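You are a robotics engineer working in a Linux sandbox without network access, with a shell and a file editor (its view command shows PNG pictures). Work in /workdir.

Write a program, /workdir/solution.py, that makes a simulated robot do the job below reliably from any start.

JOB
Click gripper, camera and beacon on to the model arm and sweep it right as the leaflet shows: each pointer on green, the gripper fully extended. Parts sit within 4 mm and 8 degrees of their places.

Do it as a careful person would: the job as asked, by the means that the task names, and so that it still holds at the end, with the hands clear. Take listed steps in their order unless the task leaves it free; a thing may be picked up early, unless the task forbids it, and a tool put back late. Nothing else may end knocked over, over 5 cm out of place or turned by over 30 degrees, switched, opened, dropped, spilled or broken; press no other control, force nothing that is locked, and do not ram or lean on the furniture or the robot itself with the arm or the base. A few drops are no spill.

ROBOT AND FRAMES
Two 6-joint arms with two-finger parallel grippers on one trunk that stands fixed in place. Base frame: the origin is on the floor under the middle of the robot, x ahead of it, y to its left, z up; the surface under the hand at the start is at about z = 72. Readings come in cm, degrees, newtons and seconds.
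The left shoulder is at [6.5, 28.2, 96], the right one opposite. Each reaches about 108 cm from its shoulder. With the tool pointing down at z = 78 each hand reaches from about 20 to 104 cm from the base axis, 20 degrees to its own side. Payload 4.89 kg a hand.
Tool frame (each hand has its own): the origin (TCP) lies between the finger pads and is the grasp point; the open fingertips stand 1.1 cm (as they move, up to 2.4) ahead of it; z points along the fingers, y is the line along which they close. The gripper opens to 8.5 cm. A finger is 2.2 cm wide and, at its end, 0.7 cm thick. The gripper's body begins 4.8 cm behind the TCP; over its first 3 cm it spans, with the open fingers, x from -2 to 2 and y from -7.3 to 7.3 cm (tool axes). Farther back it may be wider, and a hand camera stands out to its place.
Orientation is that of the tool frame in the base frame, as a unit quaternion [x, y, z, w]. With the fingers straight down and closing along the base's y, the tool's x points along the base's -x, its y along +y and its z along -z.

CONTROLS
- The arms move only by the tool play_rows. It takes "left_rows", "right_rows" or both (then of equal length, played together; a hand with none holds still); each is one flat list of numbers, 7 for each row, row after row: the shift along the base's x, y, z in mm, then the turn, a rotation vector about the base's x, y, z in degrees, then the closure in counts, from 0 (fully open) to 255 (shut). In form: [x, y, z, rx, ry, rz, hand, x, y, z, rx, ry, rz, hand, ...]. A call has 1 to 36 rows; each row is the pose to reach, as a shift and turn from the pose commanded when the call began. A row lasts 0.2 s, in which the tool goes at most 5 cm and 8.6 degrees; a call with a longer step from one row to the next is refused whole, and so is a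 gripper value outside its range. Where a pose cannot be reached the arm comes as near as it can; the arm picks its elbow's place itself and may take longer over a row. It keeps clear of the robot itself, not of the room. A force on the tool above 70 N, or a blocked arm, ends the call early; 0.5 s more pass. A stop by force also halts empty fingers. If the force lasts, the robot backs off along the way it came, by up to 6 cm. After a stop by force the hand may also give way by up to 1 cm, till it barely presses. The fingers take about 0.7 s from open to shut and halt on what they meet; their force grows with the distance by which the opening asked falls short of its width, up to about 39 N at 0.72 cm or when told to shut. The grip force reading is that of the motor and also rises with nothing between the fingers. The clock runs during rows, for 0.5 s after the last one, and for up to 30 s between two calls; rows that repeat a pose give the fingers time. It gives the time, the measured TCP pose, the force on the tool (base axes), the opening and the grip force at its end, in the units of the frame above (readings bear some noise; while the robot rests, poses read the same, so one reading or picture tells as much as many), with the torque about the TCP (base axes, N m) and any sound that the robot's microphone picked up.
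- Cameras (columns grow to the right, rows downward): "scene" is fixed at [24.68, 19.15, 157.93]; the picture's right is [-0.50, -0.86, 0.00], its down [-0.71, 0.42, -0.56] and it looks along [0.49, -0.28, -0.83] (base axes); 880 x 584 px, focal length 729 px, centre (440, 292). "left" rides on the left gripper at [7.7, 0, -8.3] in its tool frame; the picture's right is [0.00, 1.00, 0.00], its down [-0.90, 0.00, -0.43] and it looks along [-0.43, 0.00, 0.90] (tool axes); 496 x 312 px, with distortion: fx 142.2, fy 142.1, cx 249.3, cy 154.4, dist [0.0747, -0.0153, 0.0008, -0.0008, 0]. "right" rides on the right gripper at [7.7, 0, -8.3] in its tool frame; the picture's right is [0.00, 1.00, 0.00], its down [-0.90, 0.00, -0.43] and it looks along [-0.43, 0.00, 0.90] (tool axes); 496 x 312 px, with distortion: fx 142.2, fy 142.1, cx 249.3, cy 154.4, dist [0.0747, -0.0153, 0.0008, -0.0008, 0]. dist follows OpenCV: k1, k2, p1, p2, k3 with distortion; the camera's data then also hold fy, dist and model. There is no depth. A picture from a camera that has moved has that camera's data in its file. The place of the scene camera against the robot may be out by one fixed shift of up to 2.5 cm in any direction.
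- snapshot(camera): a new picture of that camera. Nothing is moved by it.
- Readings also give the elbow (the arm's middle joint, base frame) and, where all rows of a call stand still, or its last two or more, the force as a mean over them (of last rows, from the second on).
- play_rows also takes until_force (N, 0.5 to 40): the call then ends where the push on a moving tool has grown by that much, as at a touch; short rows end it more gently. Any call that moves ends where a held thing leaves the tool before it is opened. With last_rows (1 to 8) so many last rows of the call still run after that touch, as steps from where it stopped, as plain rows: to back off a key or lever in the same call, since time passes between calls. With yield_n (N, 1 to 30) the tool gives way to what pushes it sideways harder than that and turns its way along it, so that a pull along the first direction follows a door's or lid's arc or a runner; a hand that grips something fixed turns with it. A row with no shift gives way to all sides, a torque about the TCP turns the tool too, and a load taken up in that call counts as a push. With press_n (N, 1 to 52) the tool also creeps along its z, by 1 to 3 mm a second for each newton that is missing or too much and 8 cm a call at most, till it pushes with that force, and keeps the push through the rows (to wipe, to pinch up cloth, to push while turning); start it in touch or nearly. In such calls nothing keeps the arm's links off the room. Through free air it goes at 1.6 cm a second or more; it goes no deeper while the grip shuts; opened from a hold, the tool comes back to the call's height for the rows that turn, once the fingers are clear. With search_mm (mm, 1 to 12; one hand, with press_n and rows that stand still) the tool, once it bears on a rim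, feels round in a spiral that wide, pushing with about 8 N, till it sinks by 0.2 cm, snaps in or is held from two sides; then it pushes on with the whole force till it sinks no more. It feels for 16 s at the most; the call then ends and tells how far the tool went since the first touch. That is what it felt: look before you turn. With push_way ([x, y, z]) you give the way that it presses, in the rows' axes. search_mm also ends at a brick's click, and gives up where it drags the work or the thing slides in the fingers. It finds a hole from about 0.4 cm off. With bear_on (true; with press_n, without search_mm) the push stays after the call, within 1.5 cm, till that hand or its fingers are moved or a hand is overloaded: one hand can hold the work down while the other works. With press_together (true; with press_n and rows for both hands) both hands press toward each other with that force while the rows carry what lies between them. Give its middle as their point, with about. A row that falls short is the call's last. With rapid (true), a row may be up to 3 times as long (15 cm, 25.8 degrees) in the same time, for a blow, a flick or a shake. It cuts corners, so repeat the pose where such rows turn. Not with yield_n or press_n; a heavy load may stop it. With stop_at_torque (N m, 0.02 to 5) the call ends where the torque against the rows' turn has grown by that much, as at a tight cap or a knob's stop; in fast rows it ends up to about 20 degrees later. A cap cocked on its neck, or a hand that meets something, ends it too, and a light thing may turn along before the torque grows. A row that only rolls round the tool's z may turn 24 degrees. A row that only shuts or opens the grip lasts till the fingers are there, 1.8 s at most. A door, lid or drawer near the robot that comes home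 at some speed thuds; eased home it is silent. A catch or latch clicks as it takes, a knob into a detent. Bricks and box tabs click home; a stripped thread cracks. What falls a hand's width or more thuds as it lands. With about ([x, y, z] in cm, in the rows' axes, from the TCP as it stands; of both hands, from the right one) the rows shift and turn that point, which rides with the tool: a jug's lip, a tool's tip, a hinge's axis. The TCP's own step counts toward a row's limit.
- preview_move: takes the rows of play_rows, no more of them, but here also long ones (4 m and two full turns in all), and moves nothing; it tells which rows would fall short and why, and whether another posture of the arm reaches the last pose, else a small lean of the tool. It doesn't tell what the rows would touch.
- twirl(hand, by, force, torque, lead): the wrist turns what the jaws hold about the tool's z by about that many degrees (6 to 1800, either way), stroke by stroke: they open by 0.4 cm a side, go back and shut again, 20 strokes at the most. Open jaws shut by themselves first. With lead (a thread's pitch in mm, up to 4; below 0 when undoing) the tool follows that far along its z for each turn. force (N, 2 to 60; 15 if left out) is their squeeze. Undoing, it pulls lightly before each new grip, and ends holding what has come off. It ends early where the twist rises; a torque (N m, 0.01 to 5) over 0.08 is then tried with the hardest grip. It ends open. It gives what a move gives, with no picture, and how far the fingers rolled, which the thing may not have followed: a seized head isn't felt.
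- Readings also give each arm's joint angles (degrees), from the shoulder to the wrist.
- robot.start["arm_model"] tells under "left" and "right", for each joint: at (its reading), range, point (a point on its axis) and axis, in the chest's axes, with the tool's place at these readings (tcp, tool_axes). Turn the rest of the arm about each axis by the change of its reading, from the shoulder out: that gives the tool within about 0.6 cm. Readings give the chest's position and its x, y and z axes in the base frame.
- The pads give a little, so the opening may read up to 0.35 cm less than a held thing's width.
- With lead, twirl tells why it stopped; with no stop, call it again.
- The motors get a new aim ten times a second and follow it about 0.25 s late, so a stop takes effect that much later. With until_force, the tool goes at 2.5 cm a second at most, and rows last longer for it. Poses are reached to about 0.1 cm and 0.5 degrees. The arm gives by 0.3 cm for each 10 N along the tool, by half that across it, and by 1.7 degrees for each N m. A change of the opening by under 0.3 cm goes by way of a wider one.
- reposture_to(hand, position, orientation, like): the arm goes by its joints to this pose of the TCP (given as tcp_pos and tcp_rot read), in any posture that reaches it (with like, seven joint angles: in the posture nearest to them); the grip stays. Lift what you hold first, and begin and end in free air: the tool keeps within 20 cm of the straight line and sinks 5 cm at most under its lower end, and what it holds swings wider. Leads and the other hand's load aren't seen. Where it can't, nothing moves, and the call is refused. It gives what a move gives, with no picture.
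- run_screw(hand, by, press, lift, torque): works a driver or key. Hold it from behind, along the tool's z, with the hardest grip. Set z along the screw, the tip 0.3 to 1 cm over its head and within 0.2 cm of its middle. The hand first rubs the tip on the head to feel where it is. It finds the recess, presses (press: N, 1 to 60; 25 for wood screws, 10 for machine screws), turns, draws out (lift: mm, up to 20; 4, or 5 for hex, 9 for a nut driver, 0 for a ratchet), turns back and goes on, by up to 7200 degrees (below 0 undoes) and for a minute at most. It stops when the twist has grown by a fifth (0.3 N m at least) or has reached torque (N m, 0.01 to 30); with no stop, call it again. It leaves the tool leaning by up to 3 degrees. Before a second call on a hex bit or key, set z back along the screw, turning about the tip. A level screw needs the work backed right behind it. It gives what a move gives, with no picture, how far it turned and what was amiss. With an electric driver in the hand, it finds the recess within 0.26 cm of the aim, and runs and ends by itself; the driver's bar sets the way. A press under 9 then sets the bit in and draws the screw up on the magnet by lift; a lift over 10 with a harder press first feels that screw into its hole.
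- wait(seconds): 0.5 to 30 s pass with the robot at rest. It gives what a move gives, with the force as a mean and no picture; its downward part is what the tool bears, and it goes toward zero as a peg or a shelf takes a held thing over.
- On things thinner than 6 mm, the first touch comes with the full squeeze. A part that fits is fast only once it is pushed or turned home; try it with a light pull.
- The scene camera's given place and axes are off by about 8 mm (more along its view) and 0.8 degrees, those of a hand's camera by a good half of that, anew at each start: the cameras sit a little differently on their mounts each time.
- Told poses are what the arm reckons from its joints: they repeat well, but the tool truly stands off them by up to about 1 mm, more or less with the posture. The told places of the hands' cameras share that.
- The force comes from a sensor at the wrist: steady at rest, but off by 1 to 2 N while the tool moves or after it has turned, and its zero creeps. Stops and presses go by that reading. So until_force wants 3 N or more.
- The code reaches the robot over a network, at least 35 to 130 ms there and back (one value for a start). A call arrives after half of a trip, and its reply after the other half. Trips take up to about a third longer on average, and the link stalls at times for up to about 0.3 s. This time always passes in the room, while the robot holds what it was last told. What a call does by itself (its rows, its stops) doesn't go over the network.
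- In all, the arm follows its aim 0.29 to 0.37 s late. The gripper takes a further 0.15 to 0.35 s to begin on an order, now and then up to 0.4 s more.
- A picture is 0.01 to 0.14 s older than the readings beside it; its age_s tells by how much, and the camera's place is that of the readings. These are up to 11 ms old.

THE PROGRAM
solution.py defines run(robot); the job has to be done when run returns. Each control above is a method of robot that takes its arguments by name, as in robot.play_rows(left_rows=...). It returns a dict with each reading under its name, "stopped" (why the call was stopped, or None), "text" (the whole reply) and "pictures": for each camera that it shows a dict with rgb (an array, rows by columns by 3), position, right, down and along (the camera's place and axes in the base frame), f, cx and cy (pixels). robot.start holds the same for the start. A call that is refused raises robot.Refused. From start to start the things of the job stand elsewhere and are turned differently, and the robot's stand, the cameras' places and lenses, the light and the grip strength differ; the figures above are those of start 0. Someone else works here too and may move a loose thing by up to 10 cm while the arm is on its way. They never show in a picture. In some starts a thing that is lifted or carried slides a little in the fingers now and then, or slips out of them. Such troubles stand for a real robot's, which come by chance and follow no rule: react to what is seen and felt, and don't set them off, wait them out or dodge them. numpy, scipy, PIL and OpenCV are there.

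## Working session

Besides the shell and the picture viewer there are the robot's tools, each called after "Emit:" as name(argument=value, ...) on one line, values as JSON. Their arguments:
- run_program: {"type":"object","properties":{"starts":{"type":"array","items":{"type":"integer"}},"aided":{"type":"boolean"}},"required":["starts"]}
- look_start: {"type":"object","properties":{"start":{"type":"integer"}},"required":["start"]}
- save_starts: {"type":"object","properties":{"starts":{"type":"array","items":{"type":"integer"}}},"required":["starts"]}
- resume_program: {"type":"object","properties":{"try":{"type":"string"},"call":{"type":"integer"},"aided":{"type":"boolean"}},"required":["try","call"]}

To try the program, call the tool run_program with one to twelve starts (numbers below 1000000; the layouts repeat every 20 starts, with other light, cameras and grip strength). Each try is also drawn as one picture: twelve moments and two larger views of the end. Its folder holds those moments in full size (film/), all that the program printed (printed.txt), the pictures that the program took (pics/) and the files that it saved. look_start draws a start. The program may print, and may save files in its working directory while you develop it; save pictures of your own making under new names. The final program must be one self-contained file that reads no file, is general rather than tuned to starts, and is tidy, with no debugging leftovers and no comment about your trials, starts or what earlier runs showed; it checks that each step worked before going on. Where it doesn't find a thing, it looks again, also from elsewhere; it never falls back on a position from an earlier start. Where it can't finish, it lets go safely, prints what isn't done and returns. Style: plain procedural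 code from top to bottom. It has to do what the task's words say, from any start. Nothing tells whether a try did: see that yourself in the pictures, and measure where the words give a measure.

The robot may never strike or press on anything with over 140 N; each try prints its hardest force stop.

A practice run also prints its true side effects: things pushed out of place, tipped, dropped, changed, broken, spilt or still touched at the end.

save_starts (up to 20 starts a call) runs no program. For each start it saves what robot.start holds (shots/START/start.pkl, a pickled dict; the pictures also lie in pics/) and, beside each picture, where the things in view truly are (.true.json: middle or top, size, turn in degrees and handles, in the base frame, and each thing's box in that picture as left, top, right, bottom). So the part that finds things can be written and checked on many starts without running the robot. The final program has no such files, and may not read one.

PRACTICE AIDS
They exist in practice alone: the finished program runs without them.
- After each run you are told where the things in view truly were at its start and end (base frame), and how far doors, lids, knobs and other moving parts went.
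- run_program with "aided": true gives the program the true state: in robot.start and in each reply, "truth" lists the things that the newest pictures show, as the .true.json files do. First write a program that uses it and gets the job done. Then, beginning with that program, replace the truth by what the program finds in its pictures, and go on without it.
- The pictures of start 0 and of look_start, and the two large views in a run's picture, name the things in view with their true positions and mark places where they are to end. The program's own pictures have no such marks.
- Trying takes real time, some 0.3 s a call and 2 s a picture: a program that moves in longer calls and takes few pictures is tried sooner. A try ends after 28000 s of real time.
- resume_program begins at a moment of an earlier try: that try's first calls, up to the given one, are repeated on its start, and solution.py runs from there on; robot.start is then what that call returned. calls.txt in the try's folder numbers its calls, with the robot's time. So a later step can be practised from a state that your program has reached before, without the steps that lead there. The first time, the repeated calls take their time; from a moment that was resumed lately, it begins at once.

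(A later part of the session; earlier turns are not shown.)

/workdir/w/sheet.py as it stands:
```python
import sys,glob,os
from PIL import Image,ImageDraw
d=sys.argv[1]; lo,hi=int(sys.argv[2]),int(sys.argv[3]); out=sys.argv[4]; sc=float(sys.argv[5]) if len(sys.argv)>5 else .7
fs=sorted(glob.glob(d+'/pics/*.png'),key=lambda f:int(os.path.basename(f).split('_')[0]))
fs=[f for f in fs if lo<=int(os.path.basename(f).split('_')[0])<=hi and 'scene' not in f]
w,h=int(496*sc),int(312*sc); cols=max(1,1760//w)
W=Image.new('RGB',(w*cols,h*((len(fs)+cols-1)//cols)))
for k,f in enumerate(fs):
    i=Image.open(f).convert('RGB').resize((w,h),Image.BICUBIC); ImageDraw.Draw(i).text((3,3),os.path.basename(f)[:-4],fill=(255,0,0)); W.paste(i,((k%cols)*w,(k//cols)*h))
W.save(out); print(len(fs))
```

View /workdir/w/a.png

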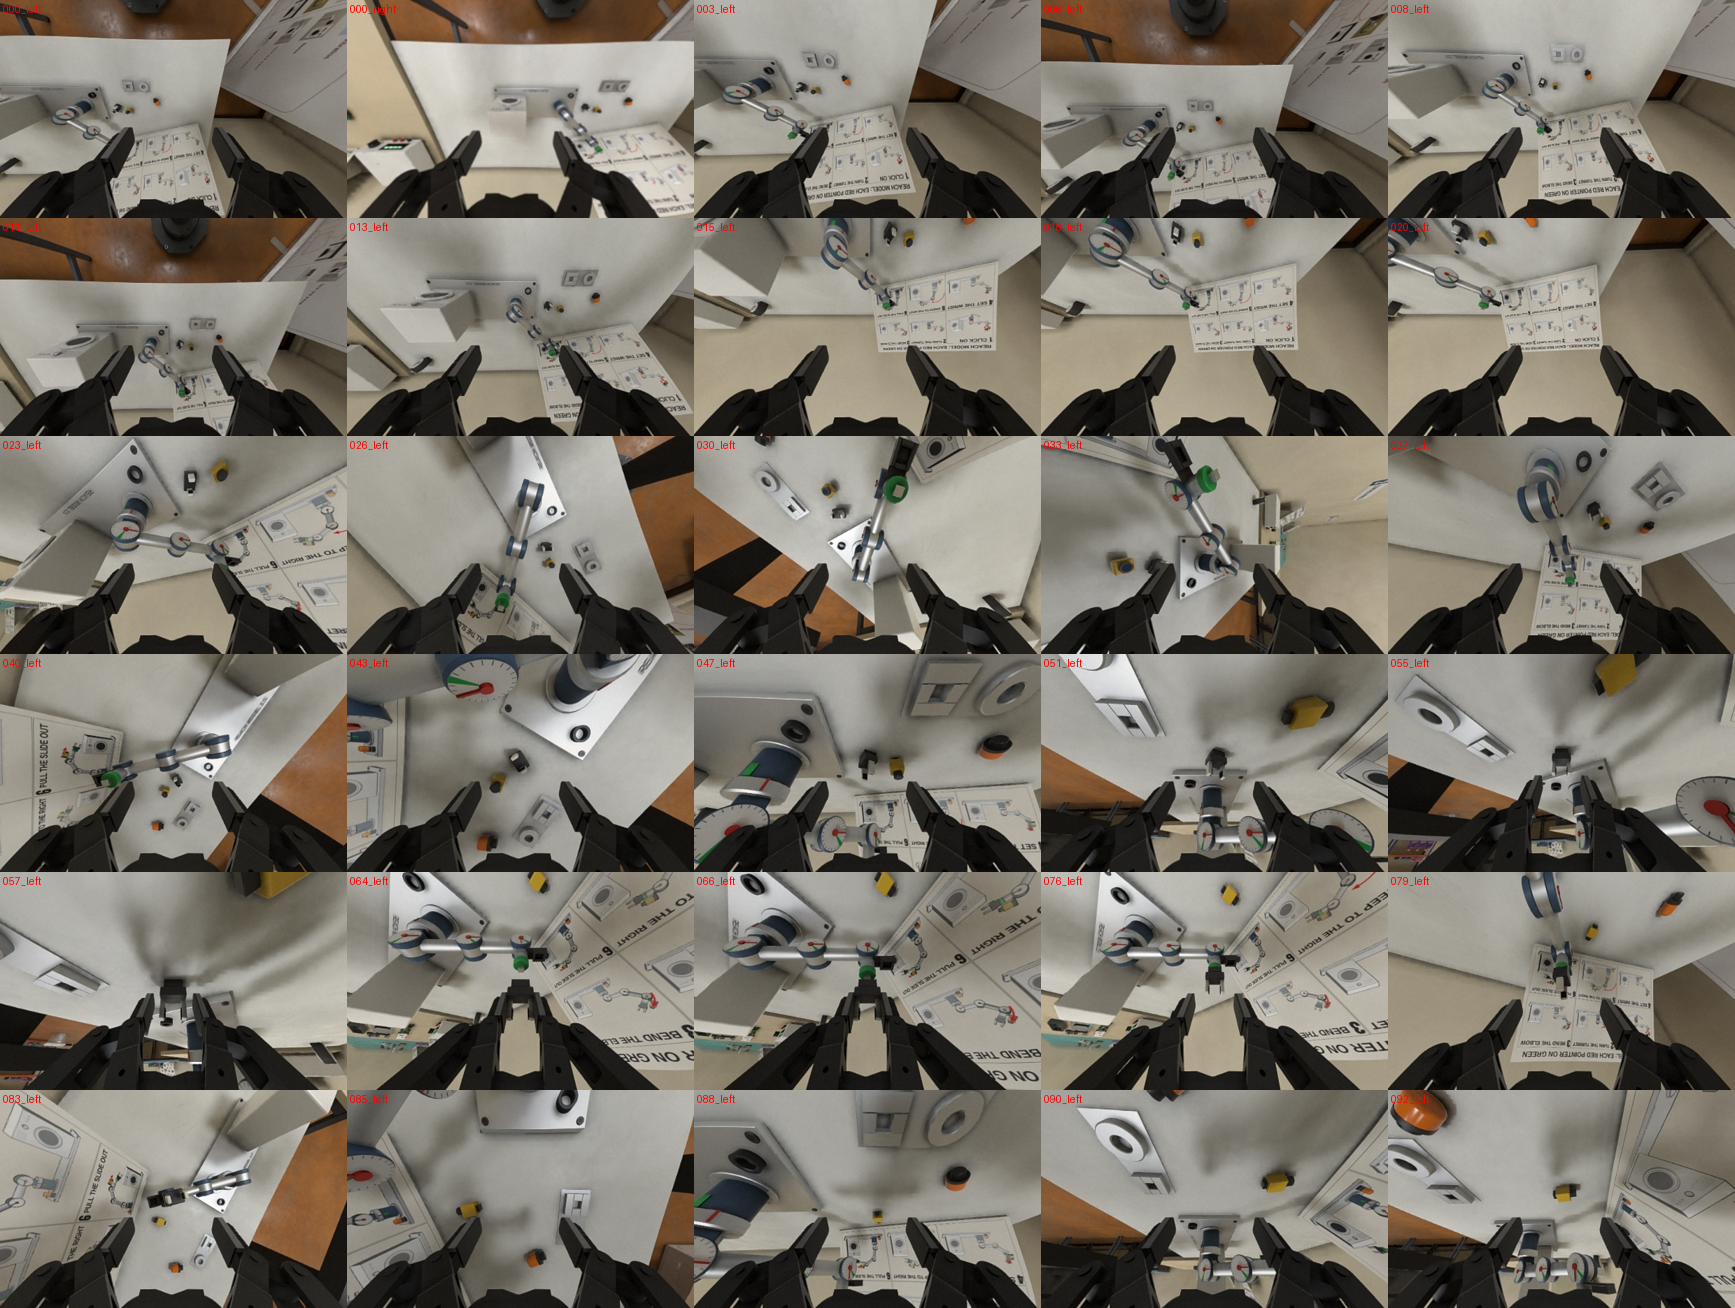

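View /workdir/w/b.png

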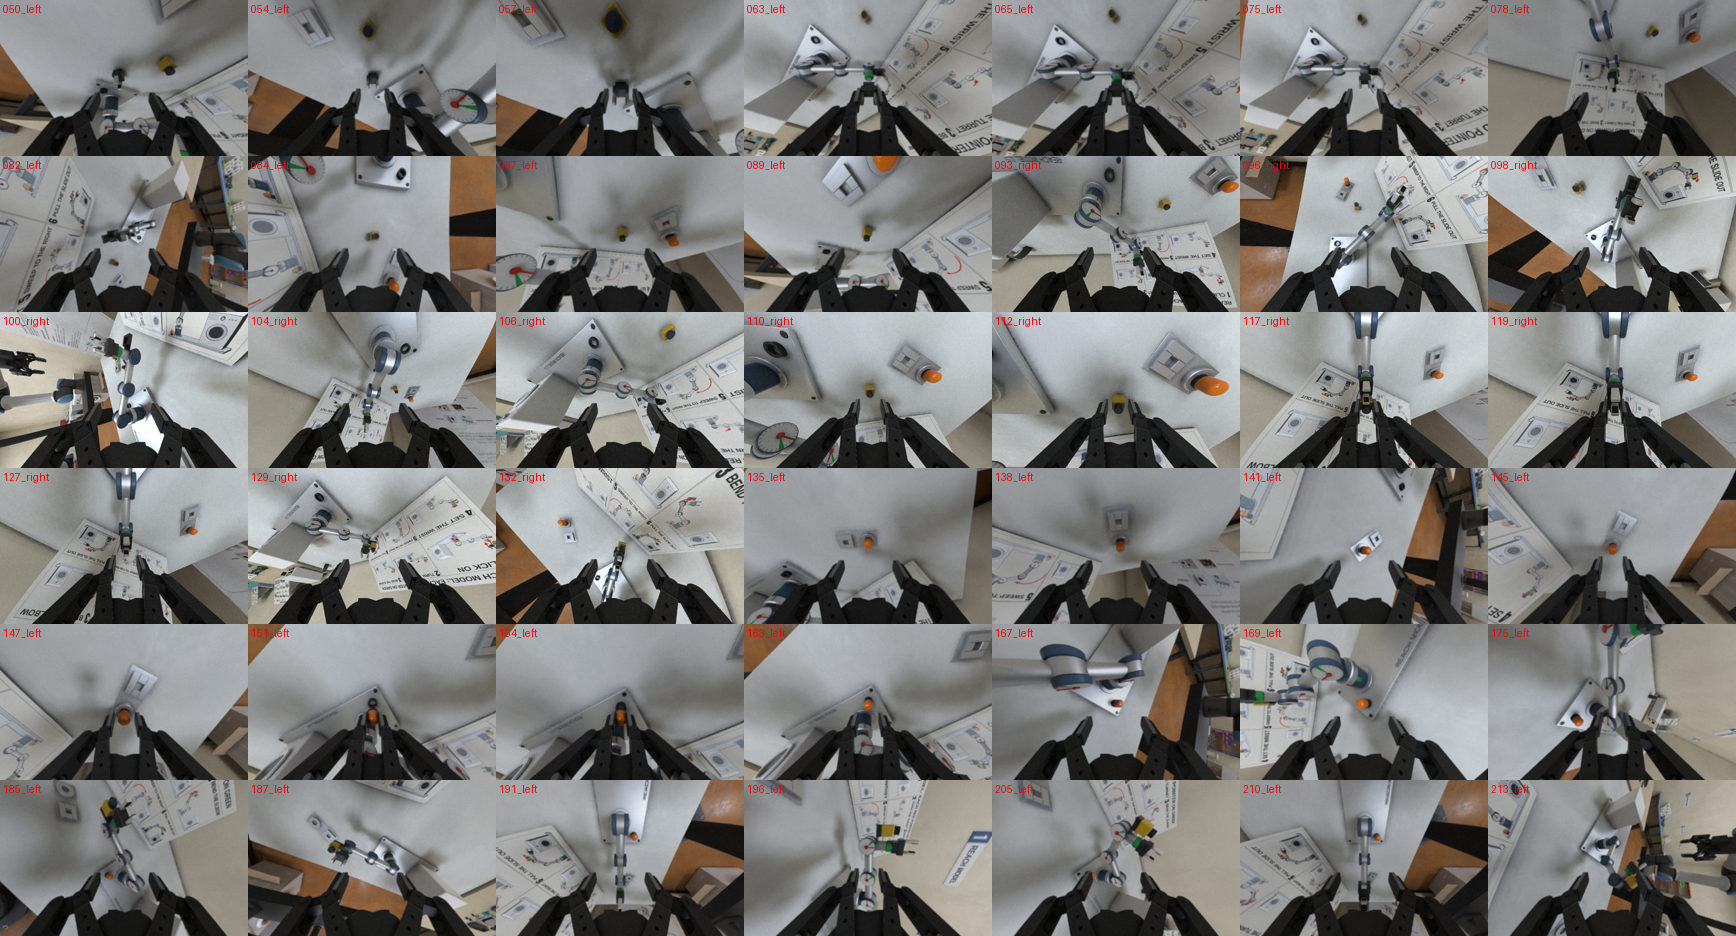

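View /workdir/w/c.png

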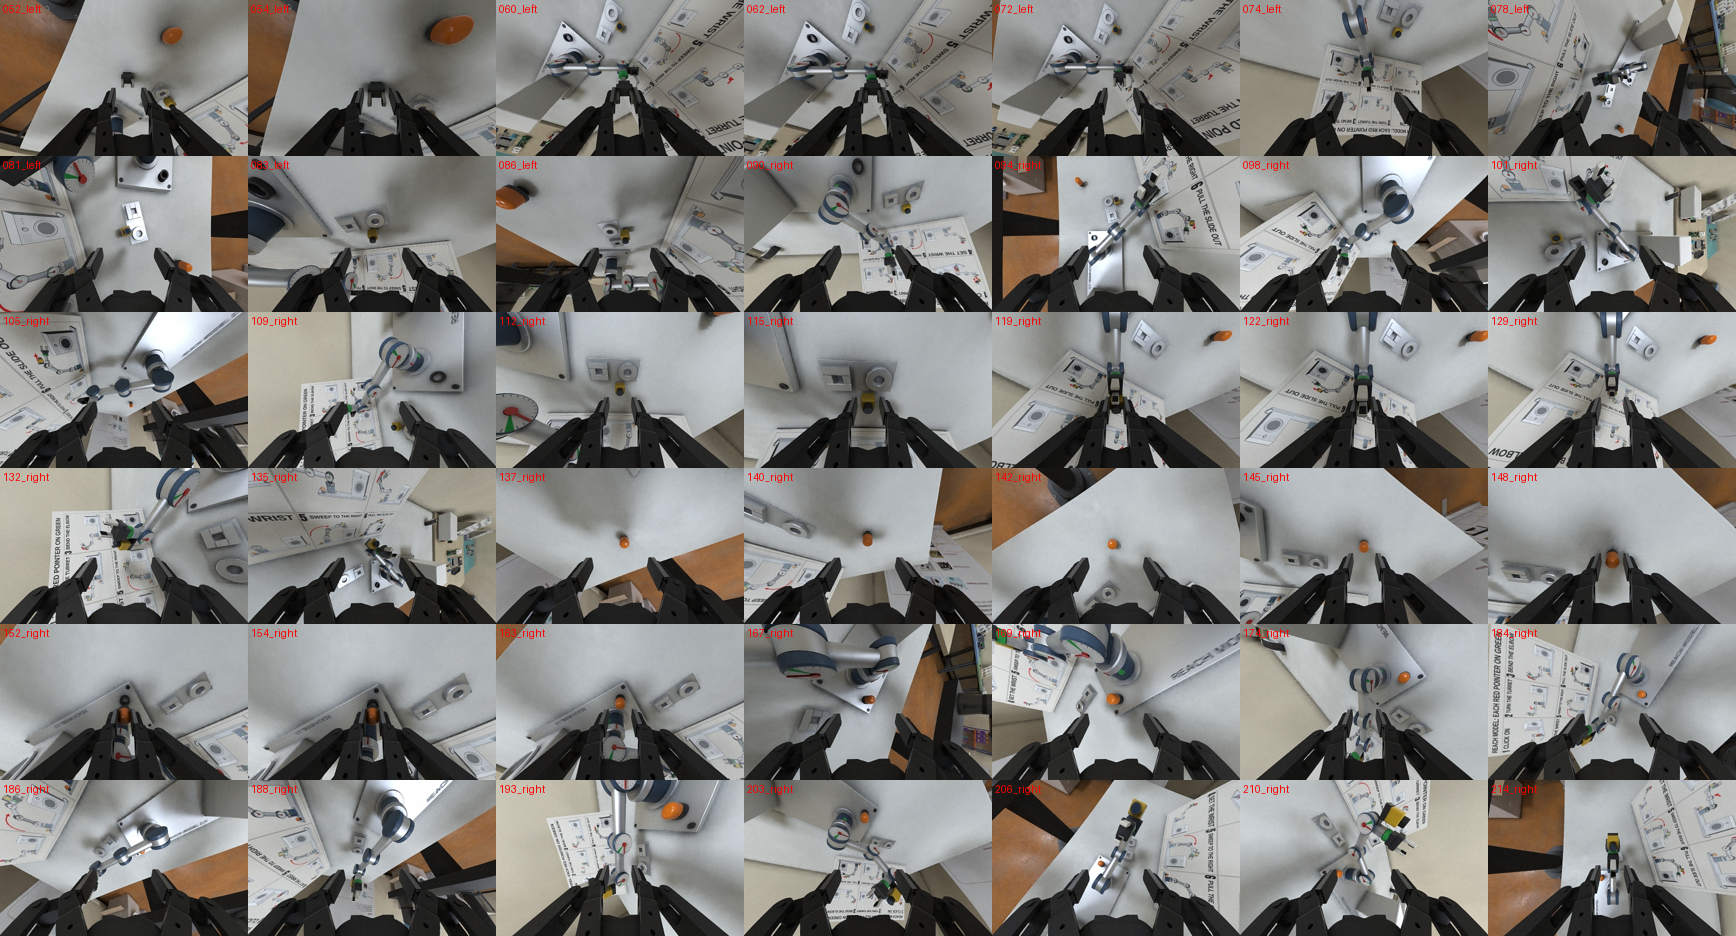

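Emit:
run_program(starts=[245,246,251,252,254,255,258,261,262,264,273,279])

```text
start 245: the program ran to its end; ended at 1219 s after 489 calls; force stops 0; side effects: none; picture: runs/040_start245/film.png
truly, at the start (base frame, cm): beacon middle [66.3, 26.3, 73.9], turned 91.0 degrees; model gripper middle [61.1, -4.0, 74.2], turned 44.0 degrees; model camera middle [75.2, 7.9, 73.9], turned -95.0 degrees; turret middle [77.5, -3.7, 81.0], turned to -45.0 degrees (shut -45.0, open 0.0); upper arm middle [82.8, 1.6, 82.5], turned to -90.0 degrees (shut -90.0, open 45.0); parts block middle [73.5, 22.3, 72.6], turned -90.0 degrees; slide middle [90.2, 9.0, 86.9], slid to -0.0 (shut 0.0, open 3.0); wrist middle [90.8, 9.6, 84.7], turned to 90.0 degrees (shut -30.0, open 90.0); forearm middle [89.0, 7.8, 82.5], turned to -0.0 degrees (shut 0.0, open 110.0)
truly, at the end (base frame, cm): beacon middle [72.7, 0.8, 75.1], turned -61.0 degrees; model gripper middle [77.5, -23.3, 93.1], turned -180.0 degrees; model camera middle [77.5, -18.2, 97.7], turned 180.0 degrees; slide middle [77.5, -20.8, 93.8], slid to 3.0 (shut 0.0, open 3.0); wrist middle [77.5, -16.0, 96.0], turned to 44.6 degrees (shut -30.0, open 90.0); forearm middle [77.5, -12.2, 95.0], turned to 45.4 degrees (shut 0.0, open 110.0); upper arm middle [77.5, -5.7, 89.8], turned to 15.4 degrees (shut -90.0, open 45.0)
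truly, parts that move: turret turns from -45 (shut) to 0 (open) degrees: -45 at the start, -45 to 0 on the way, 0 at the end; upper arm turns from -90 (shut) to 45 (open) degrees: -90 at the start, -90 to 15.4 on the way, 15.4 at the end; slide slides from 0 (shut) to 30 (open) mm: -0 at the start, -0 to 30 on the way, 30 at the end; wrist turns from -30 (shut) to 90 (open) degrees: 90 at the start, 44.6 to 90 on the way, 44.6 at the end; forearm turns from 0 (shut) to 110 (open) degrees: -0 at the start, -0 to 46.5 on the way, 45.4 at the end
Done.

start 246: the program ran to its end; ended at 652 s after 263 calls; force stops 0; side effects: none; picture: runs/040_start246/film.png
truly, at the start (base frame, cm): beacon middle [91.8, 21.6, 73.9], turned 26.0 degrees; model gripper middle [65.5, 7.8, 74.2], turned -165.0 degrees; model camera middle [72.5, 26.4, 73.9], turned 145.0 degrees; parts block middle [68.5, 26.8, 72.6], turned -103.0 degrees; turret middle [77.5, -3.7, 81.0], turned to -45.0 degrees (shut -45.0, open 0.0); upper arm middle [82.8, 1.6, 82.5], turned to -90.0 degrees (shut -90.0, open 45.0); slide middle [90.2, 9.0, 86.9], slid to -0.0 (shut 0.0, open 3.0); wrist middle [90.8, 9.6, 84.7], turned to 90.0 degrees (shut -30.0, open 90.0); forearm middle [89.0, 7.8, 82.5], turned to -0.0 degrees (shut 0.0, open 110.0)
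truly, at the end (base frame, cm): beacon middle [72.7, 0.8, 75.1], turned 56.0 degrees; model gripper middle [77.3, -23.4, 93.2], turned 179.0 degrees; model camera middle [77.3, -18.3, 97.6], turned -1.0 degrees; slide middle [77.3, -20.9, 93.9], slid to 3.0 (shut 0.0, open 3.0); wrist middle [77.4, -16.1, 95.9], turned to 42.9 degrees (shut -30.0, open 90.0); forearm middle [77.4, -12.3, 94.9], turned to 45.8 degrees (shut 0.0, open 110.0); parts block middle [68.5, 26.8, 72.6], turned -103.0 degrees; upper arm middle [77.5, -5.7, 89.7], turned to 15.7 degrees (shut -90.0, open 45.0)
truly, parts that move: turret turns from -45 (shut) to 0 (open) degrees: -45 at the start, -45 to -0 on the way, -0.6 at the end; upper arm turns from -90 (shut) to 45 (open) degrees: -90 at the start, -90 to 15.7 on the way, 15.7 at the end; slide slides from 0 (shut) to 30 (open) mm: -0 at the start, -0 to 30 on the way, 30 at the end; wrist turns from -30 (shut) to 90 (open) degrees: 90 at the start, 42.9 to 90 on the way, 42.9 at the end; forearm turns from 0 (shut) to 110 (open) degrees: -0 at the start, -0 to 46.3 on the way, 45.8 at the end
Done.

start 251: the program ran to its end; ended at 665 s after 269 calls; force stops 0; side effects: none; picture: runs/040_start251/film.png
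truly, at the start (base frame, cm): beacon middle [76.2, 19.7, 73.9], turned -144.0 degrees; model gripper middle [56.0, -16.0, 74.2], turned -1.0 degrees; model camera middle [67.4, -1.5, 73.9], turned 104.0 degrees; turret middle [72.5, -18.7, 81.0], turned to -45.0 degrees (shut -45.0, open 0.0); upper arm middle [77.8, -13.4, 82.5], turned to -90.0 degrees (shut -90.0, open 45.0); slide middle [85.2, -6.0, 86.9], slid to -0.0 (shut 0.0, open 3.0); parts block middle [69.6, 4.9, 72.6], turned -82.0 degrees; forearm middle [84.0, -7.2, 82.5], turned to -0.0 degrees (shut 0.0, open 110.0); wrist middle [85.8, -5.4, 84.7], turned to 90.0 degrees (shut -30.0, open 90.0)
truly, at the end (base frame, cm): beacon middle [67.7, -14.2, 75.1], turned 178.0 degrees; model gripper middle [72.4, -38.2, 93.2], turned 180.0 degrees; model camera middle [72.4, -33.1, 97.7], turned 180.0 degrees; wrist middle [72.4, -30.9, 96.0], turned to 44.7 degrees (shut -30.0, open 90.0); forearm middle [72.4, -27.1, 95.0], turned to 45.4 degrees (shut 0.0, open 110.0); slide middle [72.4, -35.7, 93.9], slid to 3.0 (shut 0.0, open 3.0); upper arm middle [72.5, -20.7, 89.8], turned to 15.1 degrees (shut -90.0, open 45.0); turret middle [72.5, -18.7, 81.0], turned to -0.4 degrees (shut -45.0, open 0.0)
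truly, parts that move: turret turns from -45 (shut) to 0 (open) degrees: -45 at the start, -45 to -0 on the way, -0.4 at the end; upper arm turns from -90 (shut) to 45 (open) degrees: -90 at the start, -90 to 15.1 on the way, 15.1 at the end; slide slides from 0 (shut) to 30 (open) mm: -0 at the start, -0 to 30 on the way, 30 at the end; forearm turns from 0 (shut) to 110 (open) degrees: -0 at the start, -0 to 46.4 on the way, 45.4 at the end; wrist turns from -30 (shut) to 90 (open) degrees: 90 at the start, 44.7 to 90 on the way, 44.7 at the end
Done.

start 252: the program ran to its end; ended at 796 s after 306 calls; force stops 0; side effects: none; picture: runs/040_start252/film.png
truly, at the start (base frame, cm): beacon middle [60.3, 31.2, 73.9], turned 144.0 degrees; model gripper middle [56.5, 19.2, 74.2], turned -156.0 degrees; model camera middle [61.3, 24.1, 73.9], turned -157.0 degrees; turret middle [72.5, 1.3, 81.0], turned to -45.0 degrees (shut -45.0, open 0.0); upper arm middle [77.8, 6.6, 82.5], turned to -90.0 degrees (shut -90.0, open 45.0); parts block middle [68.5, 27.3, 72.6], turned -90.0 degrees; slide middle [85.2, 14.0, 86.9], slid to -0.0 (shut 0.0, open 3.0); forearm middle [84.0, 12.8, 82.5], turned to -0.0 degrees (shut 0.0, open 110.0); wrist middle [85.8, 14.6, 84.7], turned to 90.0 degrees (shut -30.0, open 90.0)
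truly, at the end (base frame, cm): beacon middle [67.7, 5.8, 75.1], turned -122.0 degrees; model gripper middle [72.4, -18.2, 93.6], turned 0.0 degrees; model camera middle [72.4, -13.0, 98.0], turned 0.0 degrees; slide middle [72.4, -15.7, 94.2], slid to 3.0 (shut 0.0, open 3.0); wrist middle [72.4, -10.9, 96.2], turned to 44.1 degrees (shut -30.0, open 90.0); forearm middle [72.5, -7.1, 95.1], turned to 44.4 degrees (shut 0.0, open 110.0); parts block middle [68.5, 27.3, 72.6], turned -90.0 degrees; upper arm middle [72.5, -0.7, 89.8], turned to 15.2 degrees (shut -90.0, open 45.0)
truly, parts that move: turret turns from -45 (shut) to 0 (open) degrees: -45 at the start, -45 to 0 on the way, -0.3 at the end; upper arm turns from -90 (shut) to 45 (open) degrees: -90 at the start, -90 to 15.2 on the way, 15.2 at the end; slide slides from 0 (shut) to 30 (open) mm: -0 at the start, -0 to 30 on the way, 30 at the end; forearm turns from 0 (shut) to 110 (open) degrees: -0 at the start, -0 to 45.7 on the way, 44.4 at the end; wrist turns from -30 (shut) to 90 (open) degrees: 90 at the start, 44.1 to 90 on the way, 44.1 at the end
Done.

start 254: the program ran to its end; ended at 629 s after 256 calls; force stops 0; side effects: none; picture: runs/040_start254/film.png
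truly, at the start (base frame, cm): beacon middle [53.5, 21.9, 73.9], turned 48.0 degrees; model gripper middle [59.9, 9.6, 74.2], turned -139.0 degrees; model camera middle [73.0, 13.2, 73.9], turned -20.0 degrees; turret middle [72.5, -3.7, 81.0], turned to -45.0 degrees (shut -45.0, open 0.0); upper arm middle [77.8, 1.6, 82.5], turned to -90.0 degrees (shut -90.0, open 45.0); slide middle [85.2, 9.0, 86.9], slid to -0.0 (shut 0.0, open 3.0); parts block middle [72.6, 19.3, 72.6], turned -121.0 degrees; forearm middle [84.0, 7.8, 82.5], turned to -0.0 degrees (shut 0.0, open 110.0); wrist middle [85.8, 9.6, 84.7], turned to 90.0 degrees (shut -30.0, open 90.0)
truly, at the end (base frame, cm): beacon middle [67.7, 0.8, 75.1], turned -97.0 degrees; model gripper middle [72.4, -23.1, 93.2], turned 180.0 degrees; model camera middle [72.4, -18.1, 97.7], turned 180.0 degrees; slide middle [72.4, -20.6, 93.9], slid to 3.0 (shut 0.0, open 3.0); wrist middle [72.4, -15.9, 96.1], turned to 45.8 degrees (shut -30.0, open 90.0); forearm middle [72.4, -12.0, 95.1], turned to 45.2 degrees (shut 0.0, open 110.0); upper arm middle [72.5, -5.6, 89.8], turned to 14.9 degrees (shut -90.0, open 45.0)
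truly, parts that move: turret turns from -45 (shut) to 0 (open) degrees: -45 at the start, -45 to 0 on the way, -0.4 at the end; upper arm turns from -90 (shut) to 45 (open) degrees: -90 at the start, -90 to 14.9 on the way, 14.9 at the end; slide slides from 0 (shut) to 30 (open) mm: -0 at the start, -0 to 30 on the way, 30 at the end; forearm turns from 0 (shut) to 110 (open) degrees: -0 at the start, -0 to 46.3 on the way, 45.2 at the end; wrist turns from -30 (shut) to 90 (open) degrees: 90 at the start, 45.8 to 90 on the way, 45.8 at the end
Done.

start 255: the program ran to its end; ended at 781 s after 304 calls; force stops 0; side effects: none; picture: runs/040_start255/film.png
truly, at the start (base frame, cm): beacon middle [72.0, 14.0, 73.9], turned -20.0 degrees; model gripper middle [47.9, -16.1, 74.2], turned 157.0 degrees; model camera middle [58.6, 2.5, 73.9], turned 13.0 degrees; turret middle [67.5, -13.7, 81.0], turned to -45.0 degrees (shut -45.0, open 0.0); slide middle [80.2, -1.0, 86.9], slid to -0.0 (shut 0.0, open 3.0); parts block middle [63.5, 12.3, 72.6], turned -90.0 degrees; wrist middle [80.8, -0.4, 84.7], turned to 90.0 degrees (shut -30.0, open 90.0); upper arm middle [72.8, -8.4, 82.5], turned to -90.0 degrees (shut -90.0, open 45.0); forearm middle [79.0, -2.2, 82.5], turned to -0.0 degrees (shut 0.0, open 110.0)
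truly, at the end (base frame, cm): beacon middle [62.7, -9.2, 75.1], turned -108.0 degrees; model gripper middle [67.5, -33.0, 93.7], turned 0.0 degrees; model camera middle [67.5, -27.8, 98.1], turned 0.0 degrees; wrist middle [67.5, -25.6, 96.4], turned to 45.3 degrees (shut -30.0, open 90.0); slide middle [67.5, -30.5, 94.4], slid to 3.0 (shut 0.0, open 3.0); forearm middle [67.5, -21.9, 95.3], turned to 44.4 degrees (shut 0.0, open 110.0); upper arm middle [67.5, -15.5, 89.8], turned to 14.2 degrees (shut -90.0, open 45.0); turret middle [67.5, -13.7, 81.0], turned to -0.1 degrees (shut -45.0, open 0.0); parts block middle [63.5, 12.3, 72.6], turned -90.0 degrees
truly, parts that move: turret turns from -45 (shut) to 0 (open) degrees: -45 at the start, -45 to -0.1 on the way, -0.1 at the end; slide slides from 0 (shut) to 30 (open) mm: -0 at the start, -0 to 30 on the way, 30 at the end; wrist turns from -30 (shut) to 90 (open) degrees: 90 at the start, 45.3 to 90 on the way, 45.3 at the end; upper arm turns from -90 (shut) to 45 (open) degrees: -90 at the start, -90 to 14.2 on the way, 14.2 at the end; forearm turns from 0 (shut) to 110 (open) degrees: -0 at the start, -0 to 45.7 on the way, 44.4 at the end
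Done.

start 258: the program ran to its end; ended at 642 s after 263 calls; force stops 0; side effects: none; picture: runs/040_start258/film.png
truly, at the start (base frame, cm): beacon middle [70.3, 28.6, 73.9], turned 47.0 degrees; model gripper middle [61.3, 12.2, 74.2], turned -154.0 degrees; model camera middle [81.2, 14.8, 73.9], turned 3.0 degrees; turret middle [72.5, -3.7, 81.0], turned to -45.0 degrees (shut -45.0, open 0.0); upper arm middle [77.8, 1.6, 82.5], turned to -90.0 degrees (shut -90.0, open 45.0); slide middle [85.2, 9.0, 86.9], slid to -0.0 (shut 0.0, open 3.0); forearm middle [84.0, 7.8, 82.5], turned to -0.0 degrees (shut 0.0, open 110.0); wrist middle [85.8, 9.6, 84.7], turned to 90.0 degrees (shut -30.0, open 90.0); parts block middle [77.3, 13.8, 72.6], turned -109.0 degrees
truly, at the end (base frame, cm): beacon middle [67.7, 0.8, 75.1], turned 103.0 degrees; model gripper middle [72.5, -23.2, 93.1], turned -180.0 degrees; model camera middle [72.5, -18.2, 97.7], turned 180.0 degrees; slide middle [72.5, -20.7, 93.9], slid to 3.0 (shut 0.0, open 3.0); wrist middle [72.5, -15.9, 96.0], turned to 45.4 degrees (shut -30.0, open 90.0); forearm middle [72.5, -12.1, 95.0], turned to 45.1 degrees (shut 0.0, open 110.0); upper arm middle [72.5, -5.7, 89.8], turned to 15.3 degrees (shut -90.0, open 45.0)
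truly, parts that move: turret turns from -45 (shut) to 0 (open) degrees: -45 at the start, -45 to 0 on the way, -0 at the end; upper arm turns from -90 (shut) to 45 (open) degrees: -90 at the start, -90 to 15.3 on the way, 15.3 at the end; slide slides from 0 (shut) to 30 (open) mm: -0 at the start, -0 to 30 on the way, 30 at the end; forearm turns from 0 (shut) to 110 (open) degrees: -0 at the start, -0 to 45.9 on the way, 45.1 at the end; wrist turns from -30 (shut) to 90 (open) degrees: 90 at the start, 45.4 to 90 on the way, 45.4 at the end
Done.

start 261: the program ran to its end; ended at 739 s after 290 calls; force stops 0; side effects: none; picture: runs/040_start261/film.png
truly, at the start (base frame, cm): beacon middle [76.1, 21.6, 73.9], turned 85.0 degrees; model gripper middle [63.3, 12.9, 74.2], turned 27.0 degrees; model camera middle [71.2, 26.0, 73.9], turned -16.0 degrees; turret middle [67.5, 1.3, 81.0], turned to -45.0 degrees (shut -45.0, open 0.0); upper arm middle [72.8, 6.6, 82.5], turned to -90.0 degrees (shut -90.0, open 45.0); parts block middle [63.5, 27.3, 72.6], turned -90.0 degrees; slide middle [80.2, 14.0, 86.9], slid to -0.0 (shut 0.0, open 3.0); forearm middle [79.0, 12.8, 82.5], turned to -0.0 degrees (shut 0.0, open 110.0); wrist middle [80.8, 14.6, 84.7], turned to 90.0 degrees (shut -30.0, open 90.0)
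truly, at the end (base frame, cm): beacon middle [62.7, 5.8, 75.1], turned 118.0 degrees; model gripper middle [67.5, -18.2, 93.2], turned 0.0 degrees; model camera middle [67.5, -13.2, 97.7], turned 180.0 degrees; slide middle [67.5, -15.7, 93.9], slid to 3.0 (shut 0.0, open 3.0); wrist middle [67.5, -10.9, 96.0], turned to 44.7 degrees (shut -30.0, open 90.0); forearm middle [67.5, -7.1, 95.0], turned to 45.5 degrees (shut 0.0, open 110.0); parts block middle [63.5, 27.3, 72.6], turned -90.0 degrees; upper arm middle [67.5, -0.7, 89.8], turned to 15.2 degrees (shut -90.0, open 45.0); turret middle [67.5, 1.3, 81.0], turned to -0.0 degrees (shut -45.0, open 0.0)
truly, parts that move: turret turns from -45 (shut) to 0 (open) degrees: -45 at the start, -45 to 0 on the way, -0 at the end; upper arm turns from -90 (shut) to 45 (open) degrees: -90 at the start, -90 to 15.2 on the way, 15.2 at the end; slide slides from 0 (shut) to 30 (open) mm: -0 at the start, -0 to 30 on the way, 30 at the end; forearm turns from 0 (shut) to 110 (open) degrees: -0 at the start, -0 to 45.9 on the way, 45.5 at the end; wrist turns from -30 (shut) to 90 (open) degrees: 90 at the start, 44.7 to 90 on the way, 44.7 at the end
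Done.

start 262: the program ran to its end; ended at 652 s after 262 calls; force stops 0; side effects: none; picture: runs/040_start262/film.png
truly, at the start (base frame, cm): beacon middle [76.1, 17.7, 73.9], turned -165.0 degrees; model gripper middle [83.4, 10.4, 74.2], turned 97.0 degrees; model camera middle [64.8, 10.6, 73.9], turned 53.0 degrees; parts block middle [62.7, 17.1, 72.6], turned -87.0 degrees; turret middle [77.5, -3.7, 81.0], turned to -45.0 degrees (shut -45.0, open 0.0); upper arm middle [82.8, 1.6, 82.5], turned to -90.0 degrees (shut -90.0, open 45.0)
truly, at the end (base frame, cm): beacon middle [72.7, 0.8, 75.1], turned 74.0 degrees; model gripper middle [77.2, -23.0, 93.3], turned 179.0 degrees; model camera middle [77.3, -18.0, 97.9], turned 179.0 degrees; slide middle [77.3, -20.5, 94.0], slid to 3.0 (shut 0.0, open 3.0); wrist middle [77.3, -15.7, 96.2], turned to 46.4 degrees (shut -30.0, open 90.0); forearm middle [77.4, -11.9, 95.2], turned to 44.9 degrees (shut 0.0, open 110.0); parts block middle [62.7, 17.1, 72.6], turned -87.0 degrees; upper arm middle [77.5, -5.6, 89.8], turned to 14.5 degrees (shut -90.0, open 45.0)
truly, parts that move: turret turns from -45 (shut) to 0 (open) degrees: -45 at the start, -45 to 0 on the way, -0.8 at the end; upper arm turns from -90 (shut) to 45 (open) degrees: -90 at the start, -90 to 14.5 on the way, 14.5 at the end; slide slides from 0 (shut) to 30 (open) mm: -0 at the start, -0 to 30 on the way, 30 at the end; wrist turns from -30 (shut) to 90 (open) degrees: 90 at the start, 46.4 to 90 on the way, 46.4 at the end; forearm turns from 0 (shut) to 110 (open) degrees: -0 at the start, -0 to 45.9 on the way, 44.9 at the end
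Done.

start 264: the program ran to its end; ended at 1009 s after 409 calls; force stops 0; side effects: none; picture: runs/040_start264/film.png
truly, at the start (base frame, cm): beacon middle [70.3, 19.6, 74.1], turned -115.0 degrees; model gripper middle [68.7, -0.7, 74.2], turned 49.0 degrees; model camera middle [75.0, 7.4, 73.9], turned -88.0 degrees; turret middle [72.5, -13.7, 81.0], turned to -45.0 degrees (shut -45.0, open 0.0); parts block middle [69.0, 16.9, 72.6], turned -115.0 degrees; upper arm middle [77.8, -8.4, 82.5], turned to -90.0 degrees (shut -90.0, open 45.0); slide middle [85.2, -1.0, 86.9], slid to -0.0 (shut 0.0, open 3.0); forearm middle [84.0, -2.2, 82.5], turned to -0.0 degrees (shut 0.0, open 110.0); wrist middle [85.8, -0.4, 84.7], turned to 90.0 degrees (shut -30.0, open 90.0); arm leaflet middle [98.9, 11.0, 85.3], turned -73.0 degrees
truly, at the end (base frame, cm): beacon middle [67.7, -9.2, 75.1], turned 156.0 degrees; model gripper middle [72.4, -33.3, 93.1], turned 0.0 degrees; model camera middle [72.4, -28.2, 97.6], turned 180.0 degrees; wrist middle [72.4, -26.0, 95.9], turned to 44.0 degrees (shut -30.0, open 90.0); slide middle [72.4, -30.8, 93.8], slid to 3.0 (shut 0.0, open 3.0); forearm middle [72.5, -22.2, 95.0], turned to 46.1 degrees (shut 0.0, open 110.0); upper arm middle [72.5, -15.7, 89.8], turned to 15.1 degrees (shut -90.0, open 45.0); turret middle [72.5, -13.7, 81.0], turned to -0.3 degrees (shut -45.0, open 0.0); parts block middle [69.0, 16.9, 72.6], turned -115.0 degrees
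truly, parts that move: turret turns from -45 (shut) to 0 (open) degrees: -45 at the start, -45 to 0 on the way, -0.3 at the end; upper arm turns from -90 (shut) to 45 (open) degrees: -90 at the start, -90 to 15.1 on the way, 15.1 at the end; slide slides from 0 (shut) to 30 (open) mm: -0 at the start, -0 to 30 on the way, 30 at the end; forearm turns from 0 (shut) to 110 (open) degrees: -0 at the start, -0 to 46.7 on the way, 46.1 at the end; wrist turns from -30 (shut) to 90 (open) degrees: 90 at the start, 44 to 90 on the way, 44 at the end
Done.

start 273: the program ran to its end; ended at 700 s after 279 calls; force stops 0; side effects: none; picture: runs/040_start273/film.png
truly, at the start (base frame, cm): beacon middle [83.1, 29.2, 73.9], turned -36.0 degrees; model gripper middle [60.6, 2.2, 74.2], turned 97.0 degrees; model camera middle [78.5, 19.9, 73.9], turned -79.0 degrees; parts block middle [73.5, 27.3, 72.6], turned -90.0 degrees; turret middle [77.5, 1.3, 81.0], turned to -45.0 degrees (shut -45.0, open 0.0); slide middle [90.2, 14.0, 86.9], slid to -0.0 (shut 0.0, open 3.0); wrist middle [90.8, 14.6, 84.7], turned to 90.0 degrees (shut -30.0, open 90.0); forearm middle [89.0, 12.8, 82.5], turned to -0.0 degrees (shut 0.0, open 110.0); upper arm middle [82.8, 6.6, 82.5], turned to -90.0 degrees (shut -90.0, open 45.0); arm leaflet middle [102.5, 18.0, 85.3], turned -107.0 degrees
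truly, at the end (base frame, cm): beacon middle [72.7, 5.8, 75.1], turned -3.0 degrees; model gripper middle [77.3, -18.3, 93.1], turned 180.0 degrees; model camera middle [77.4, -13.2, 97.6], turned 0.0 degrees; slide middle [77.4, -15.8, 93.8], slid to 3.0 (shut 0.0, open 3.0); wrist middle [77.4, -11.0, 95.9], turned to 44.3 degrees (shut -30.0, open 90.0); forearm middle [77.4, -7.2, 95.0], turned to 45.6 degrees (shut 0.0, open 110.0); parts block middle [73.5, 27.3, 72.6], turned -90.0 degrees
truly, parts that move: turret turns from -45 (shut) to 0 (open) degrees: -45 at the start, -45 to 0 on the way, -0.5 at the end; slide slides from 0 (shut) to 30 (open) mm: -0 at the start, -0 to 30 on the way, 30 at the end; wrist turns from -30 (shut) to 90 (open) degrees: 90 at the start, 44.3 to 90 on the way, 44.3 at the end; forearm turns from 0 (shut) to 110 (open) degrees: -0 at the start, -0 to 46.2 on the way, 45.6 at the end; upper arm turns from -90 (shut) to 45 (open) degrees: -90 at the start, -90 to 15.5 on the way, 15.5 at the end
Done.

start 279: the program ran to its end; ended at 726 s after 282 calls; force stops 0; side effects: none; picture: runs/040_start279/film.png
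truly, at the start (base frame, cm): beacon middle [80.9, 14.3, 73.9], turned 143.0 degrees; model gripper middle [59.3, -16.8, 74.2], turned 69.0 degrees; model camera middle [77.8, -4.8, 73.9], turned 165.0 degrees; turret middle [77.5, -23.7, 81.0], turned to -45.0 degrees (shut -45.0, open 0.0); upper arm middle [82.8, -18.4, 82.5], turned to -90.0 degrees (shut -90.0, open 45.0); parts block middle [73.5, 2.3, 72.6], turned -90.0 degrees; slide middle [90.2, -11.0, 86.9], slid to -0.0 (shut 0.0, open 3.0); forearm middle [89.0, -12.2, 82.5], turned to -0.0 degrees (shut 0.0, open 110.0)
truly, at the end (base frame, cm): beacon middle [72.7, -19.2, 75.1], turned 54.0 degrees; model gripper middle [77.5, -43.2, 93.2], turned -180.0 degrees; model camera middle [77.5, -38.2, 97.8], turned 0.0 degrees; forearm middle [77.5, -32.1, 95.1], turned to 43.8 degrees (shut 0.0, open 110.0); wrist middle [77.5, -35.9, 96.1], turned to 46.5 degrees (shut -30.0, open 90.0); upper arm middle [77.5, -25.7, 89.7], turned to 15.6 degrees (shut -90.0, open 45.0); slide middle [77.5, -40.7, 93.9], slid to 3.0 (shut 0.0, open 3.0); turret middle [77.5, -23.7, 81.0], turned to 0.0 degrees (shut -45.0, open 0.0)
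truly, parts that move: turret turns from -45 (shut) to 0 (open) degrees: -45 at the start, -45 to 0 on the way, 0 at the end; upper arm turns from -90 (shut) to 45 (open) degrees: -90 at the start, -90 to 15.6 on the way, 15.6 at the end; slide slides from 0 (shut) to 30 (open) mm: -0 at the start, -0 to 30 on the way, 30 at the end; forearm turns from 0 (shut) to 110 (open) degrees: -0 at the start, -0 to 45.2 on the way, 43.8 at the end; wrist turns from -30 (shut) to 90 (open) degrees: 90 at the start, 46.5 to 90 on the way, 46.5 at the end
Done.
```

```bash
cd /workdir/w; md5sum ../solution.py final_039.py ../runs/040_start245/solution.py; python sheet.py ../runs/040_start245 40 440 a.png 0.44; python sheet.py ../runs/040_start264 40 350 b.png 0.5
```

```text
a557511208da0ae800aabd8f173608fc  ../solution.py
a557511208da0ae800aabd8f173608fc  final_039.py
a557511208da0ae800aabd8f173608fc  ../runs/040_start245/solution.py
105
86
```

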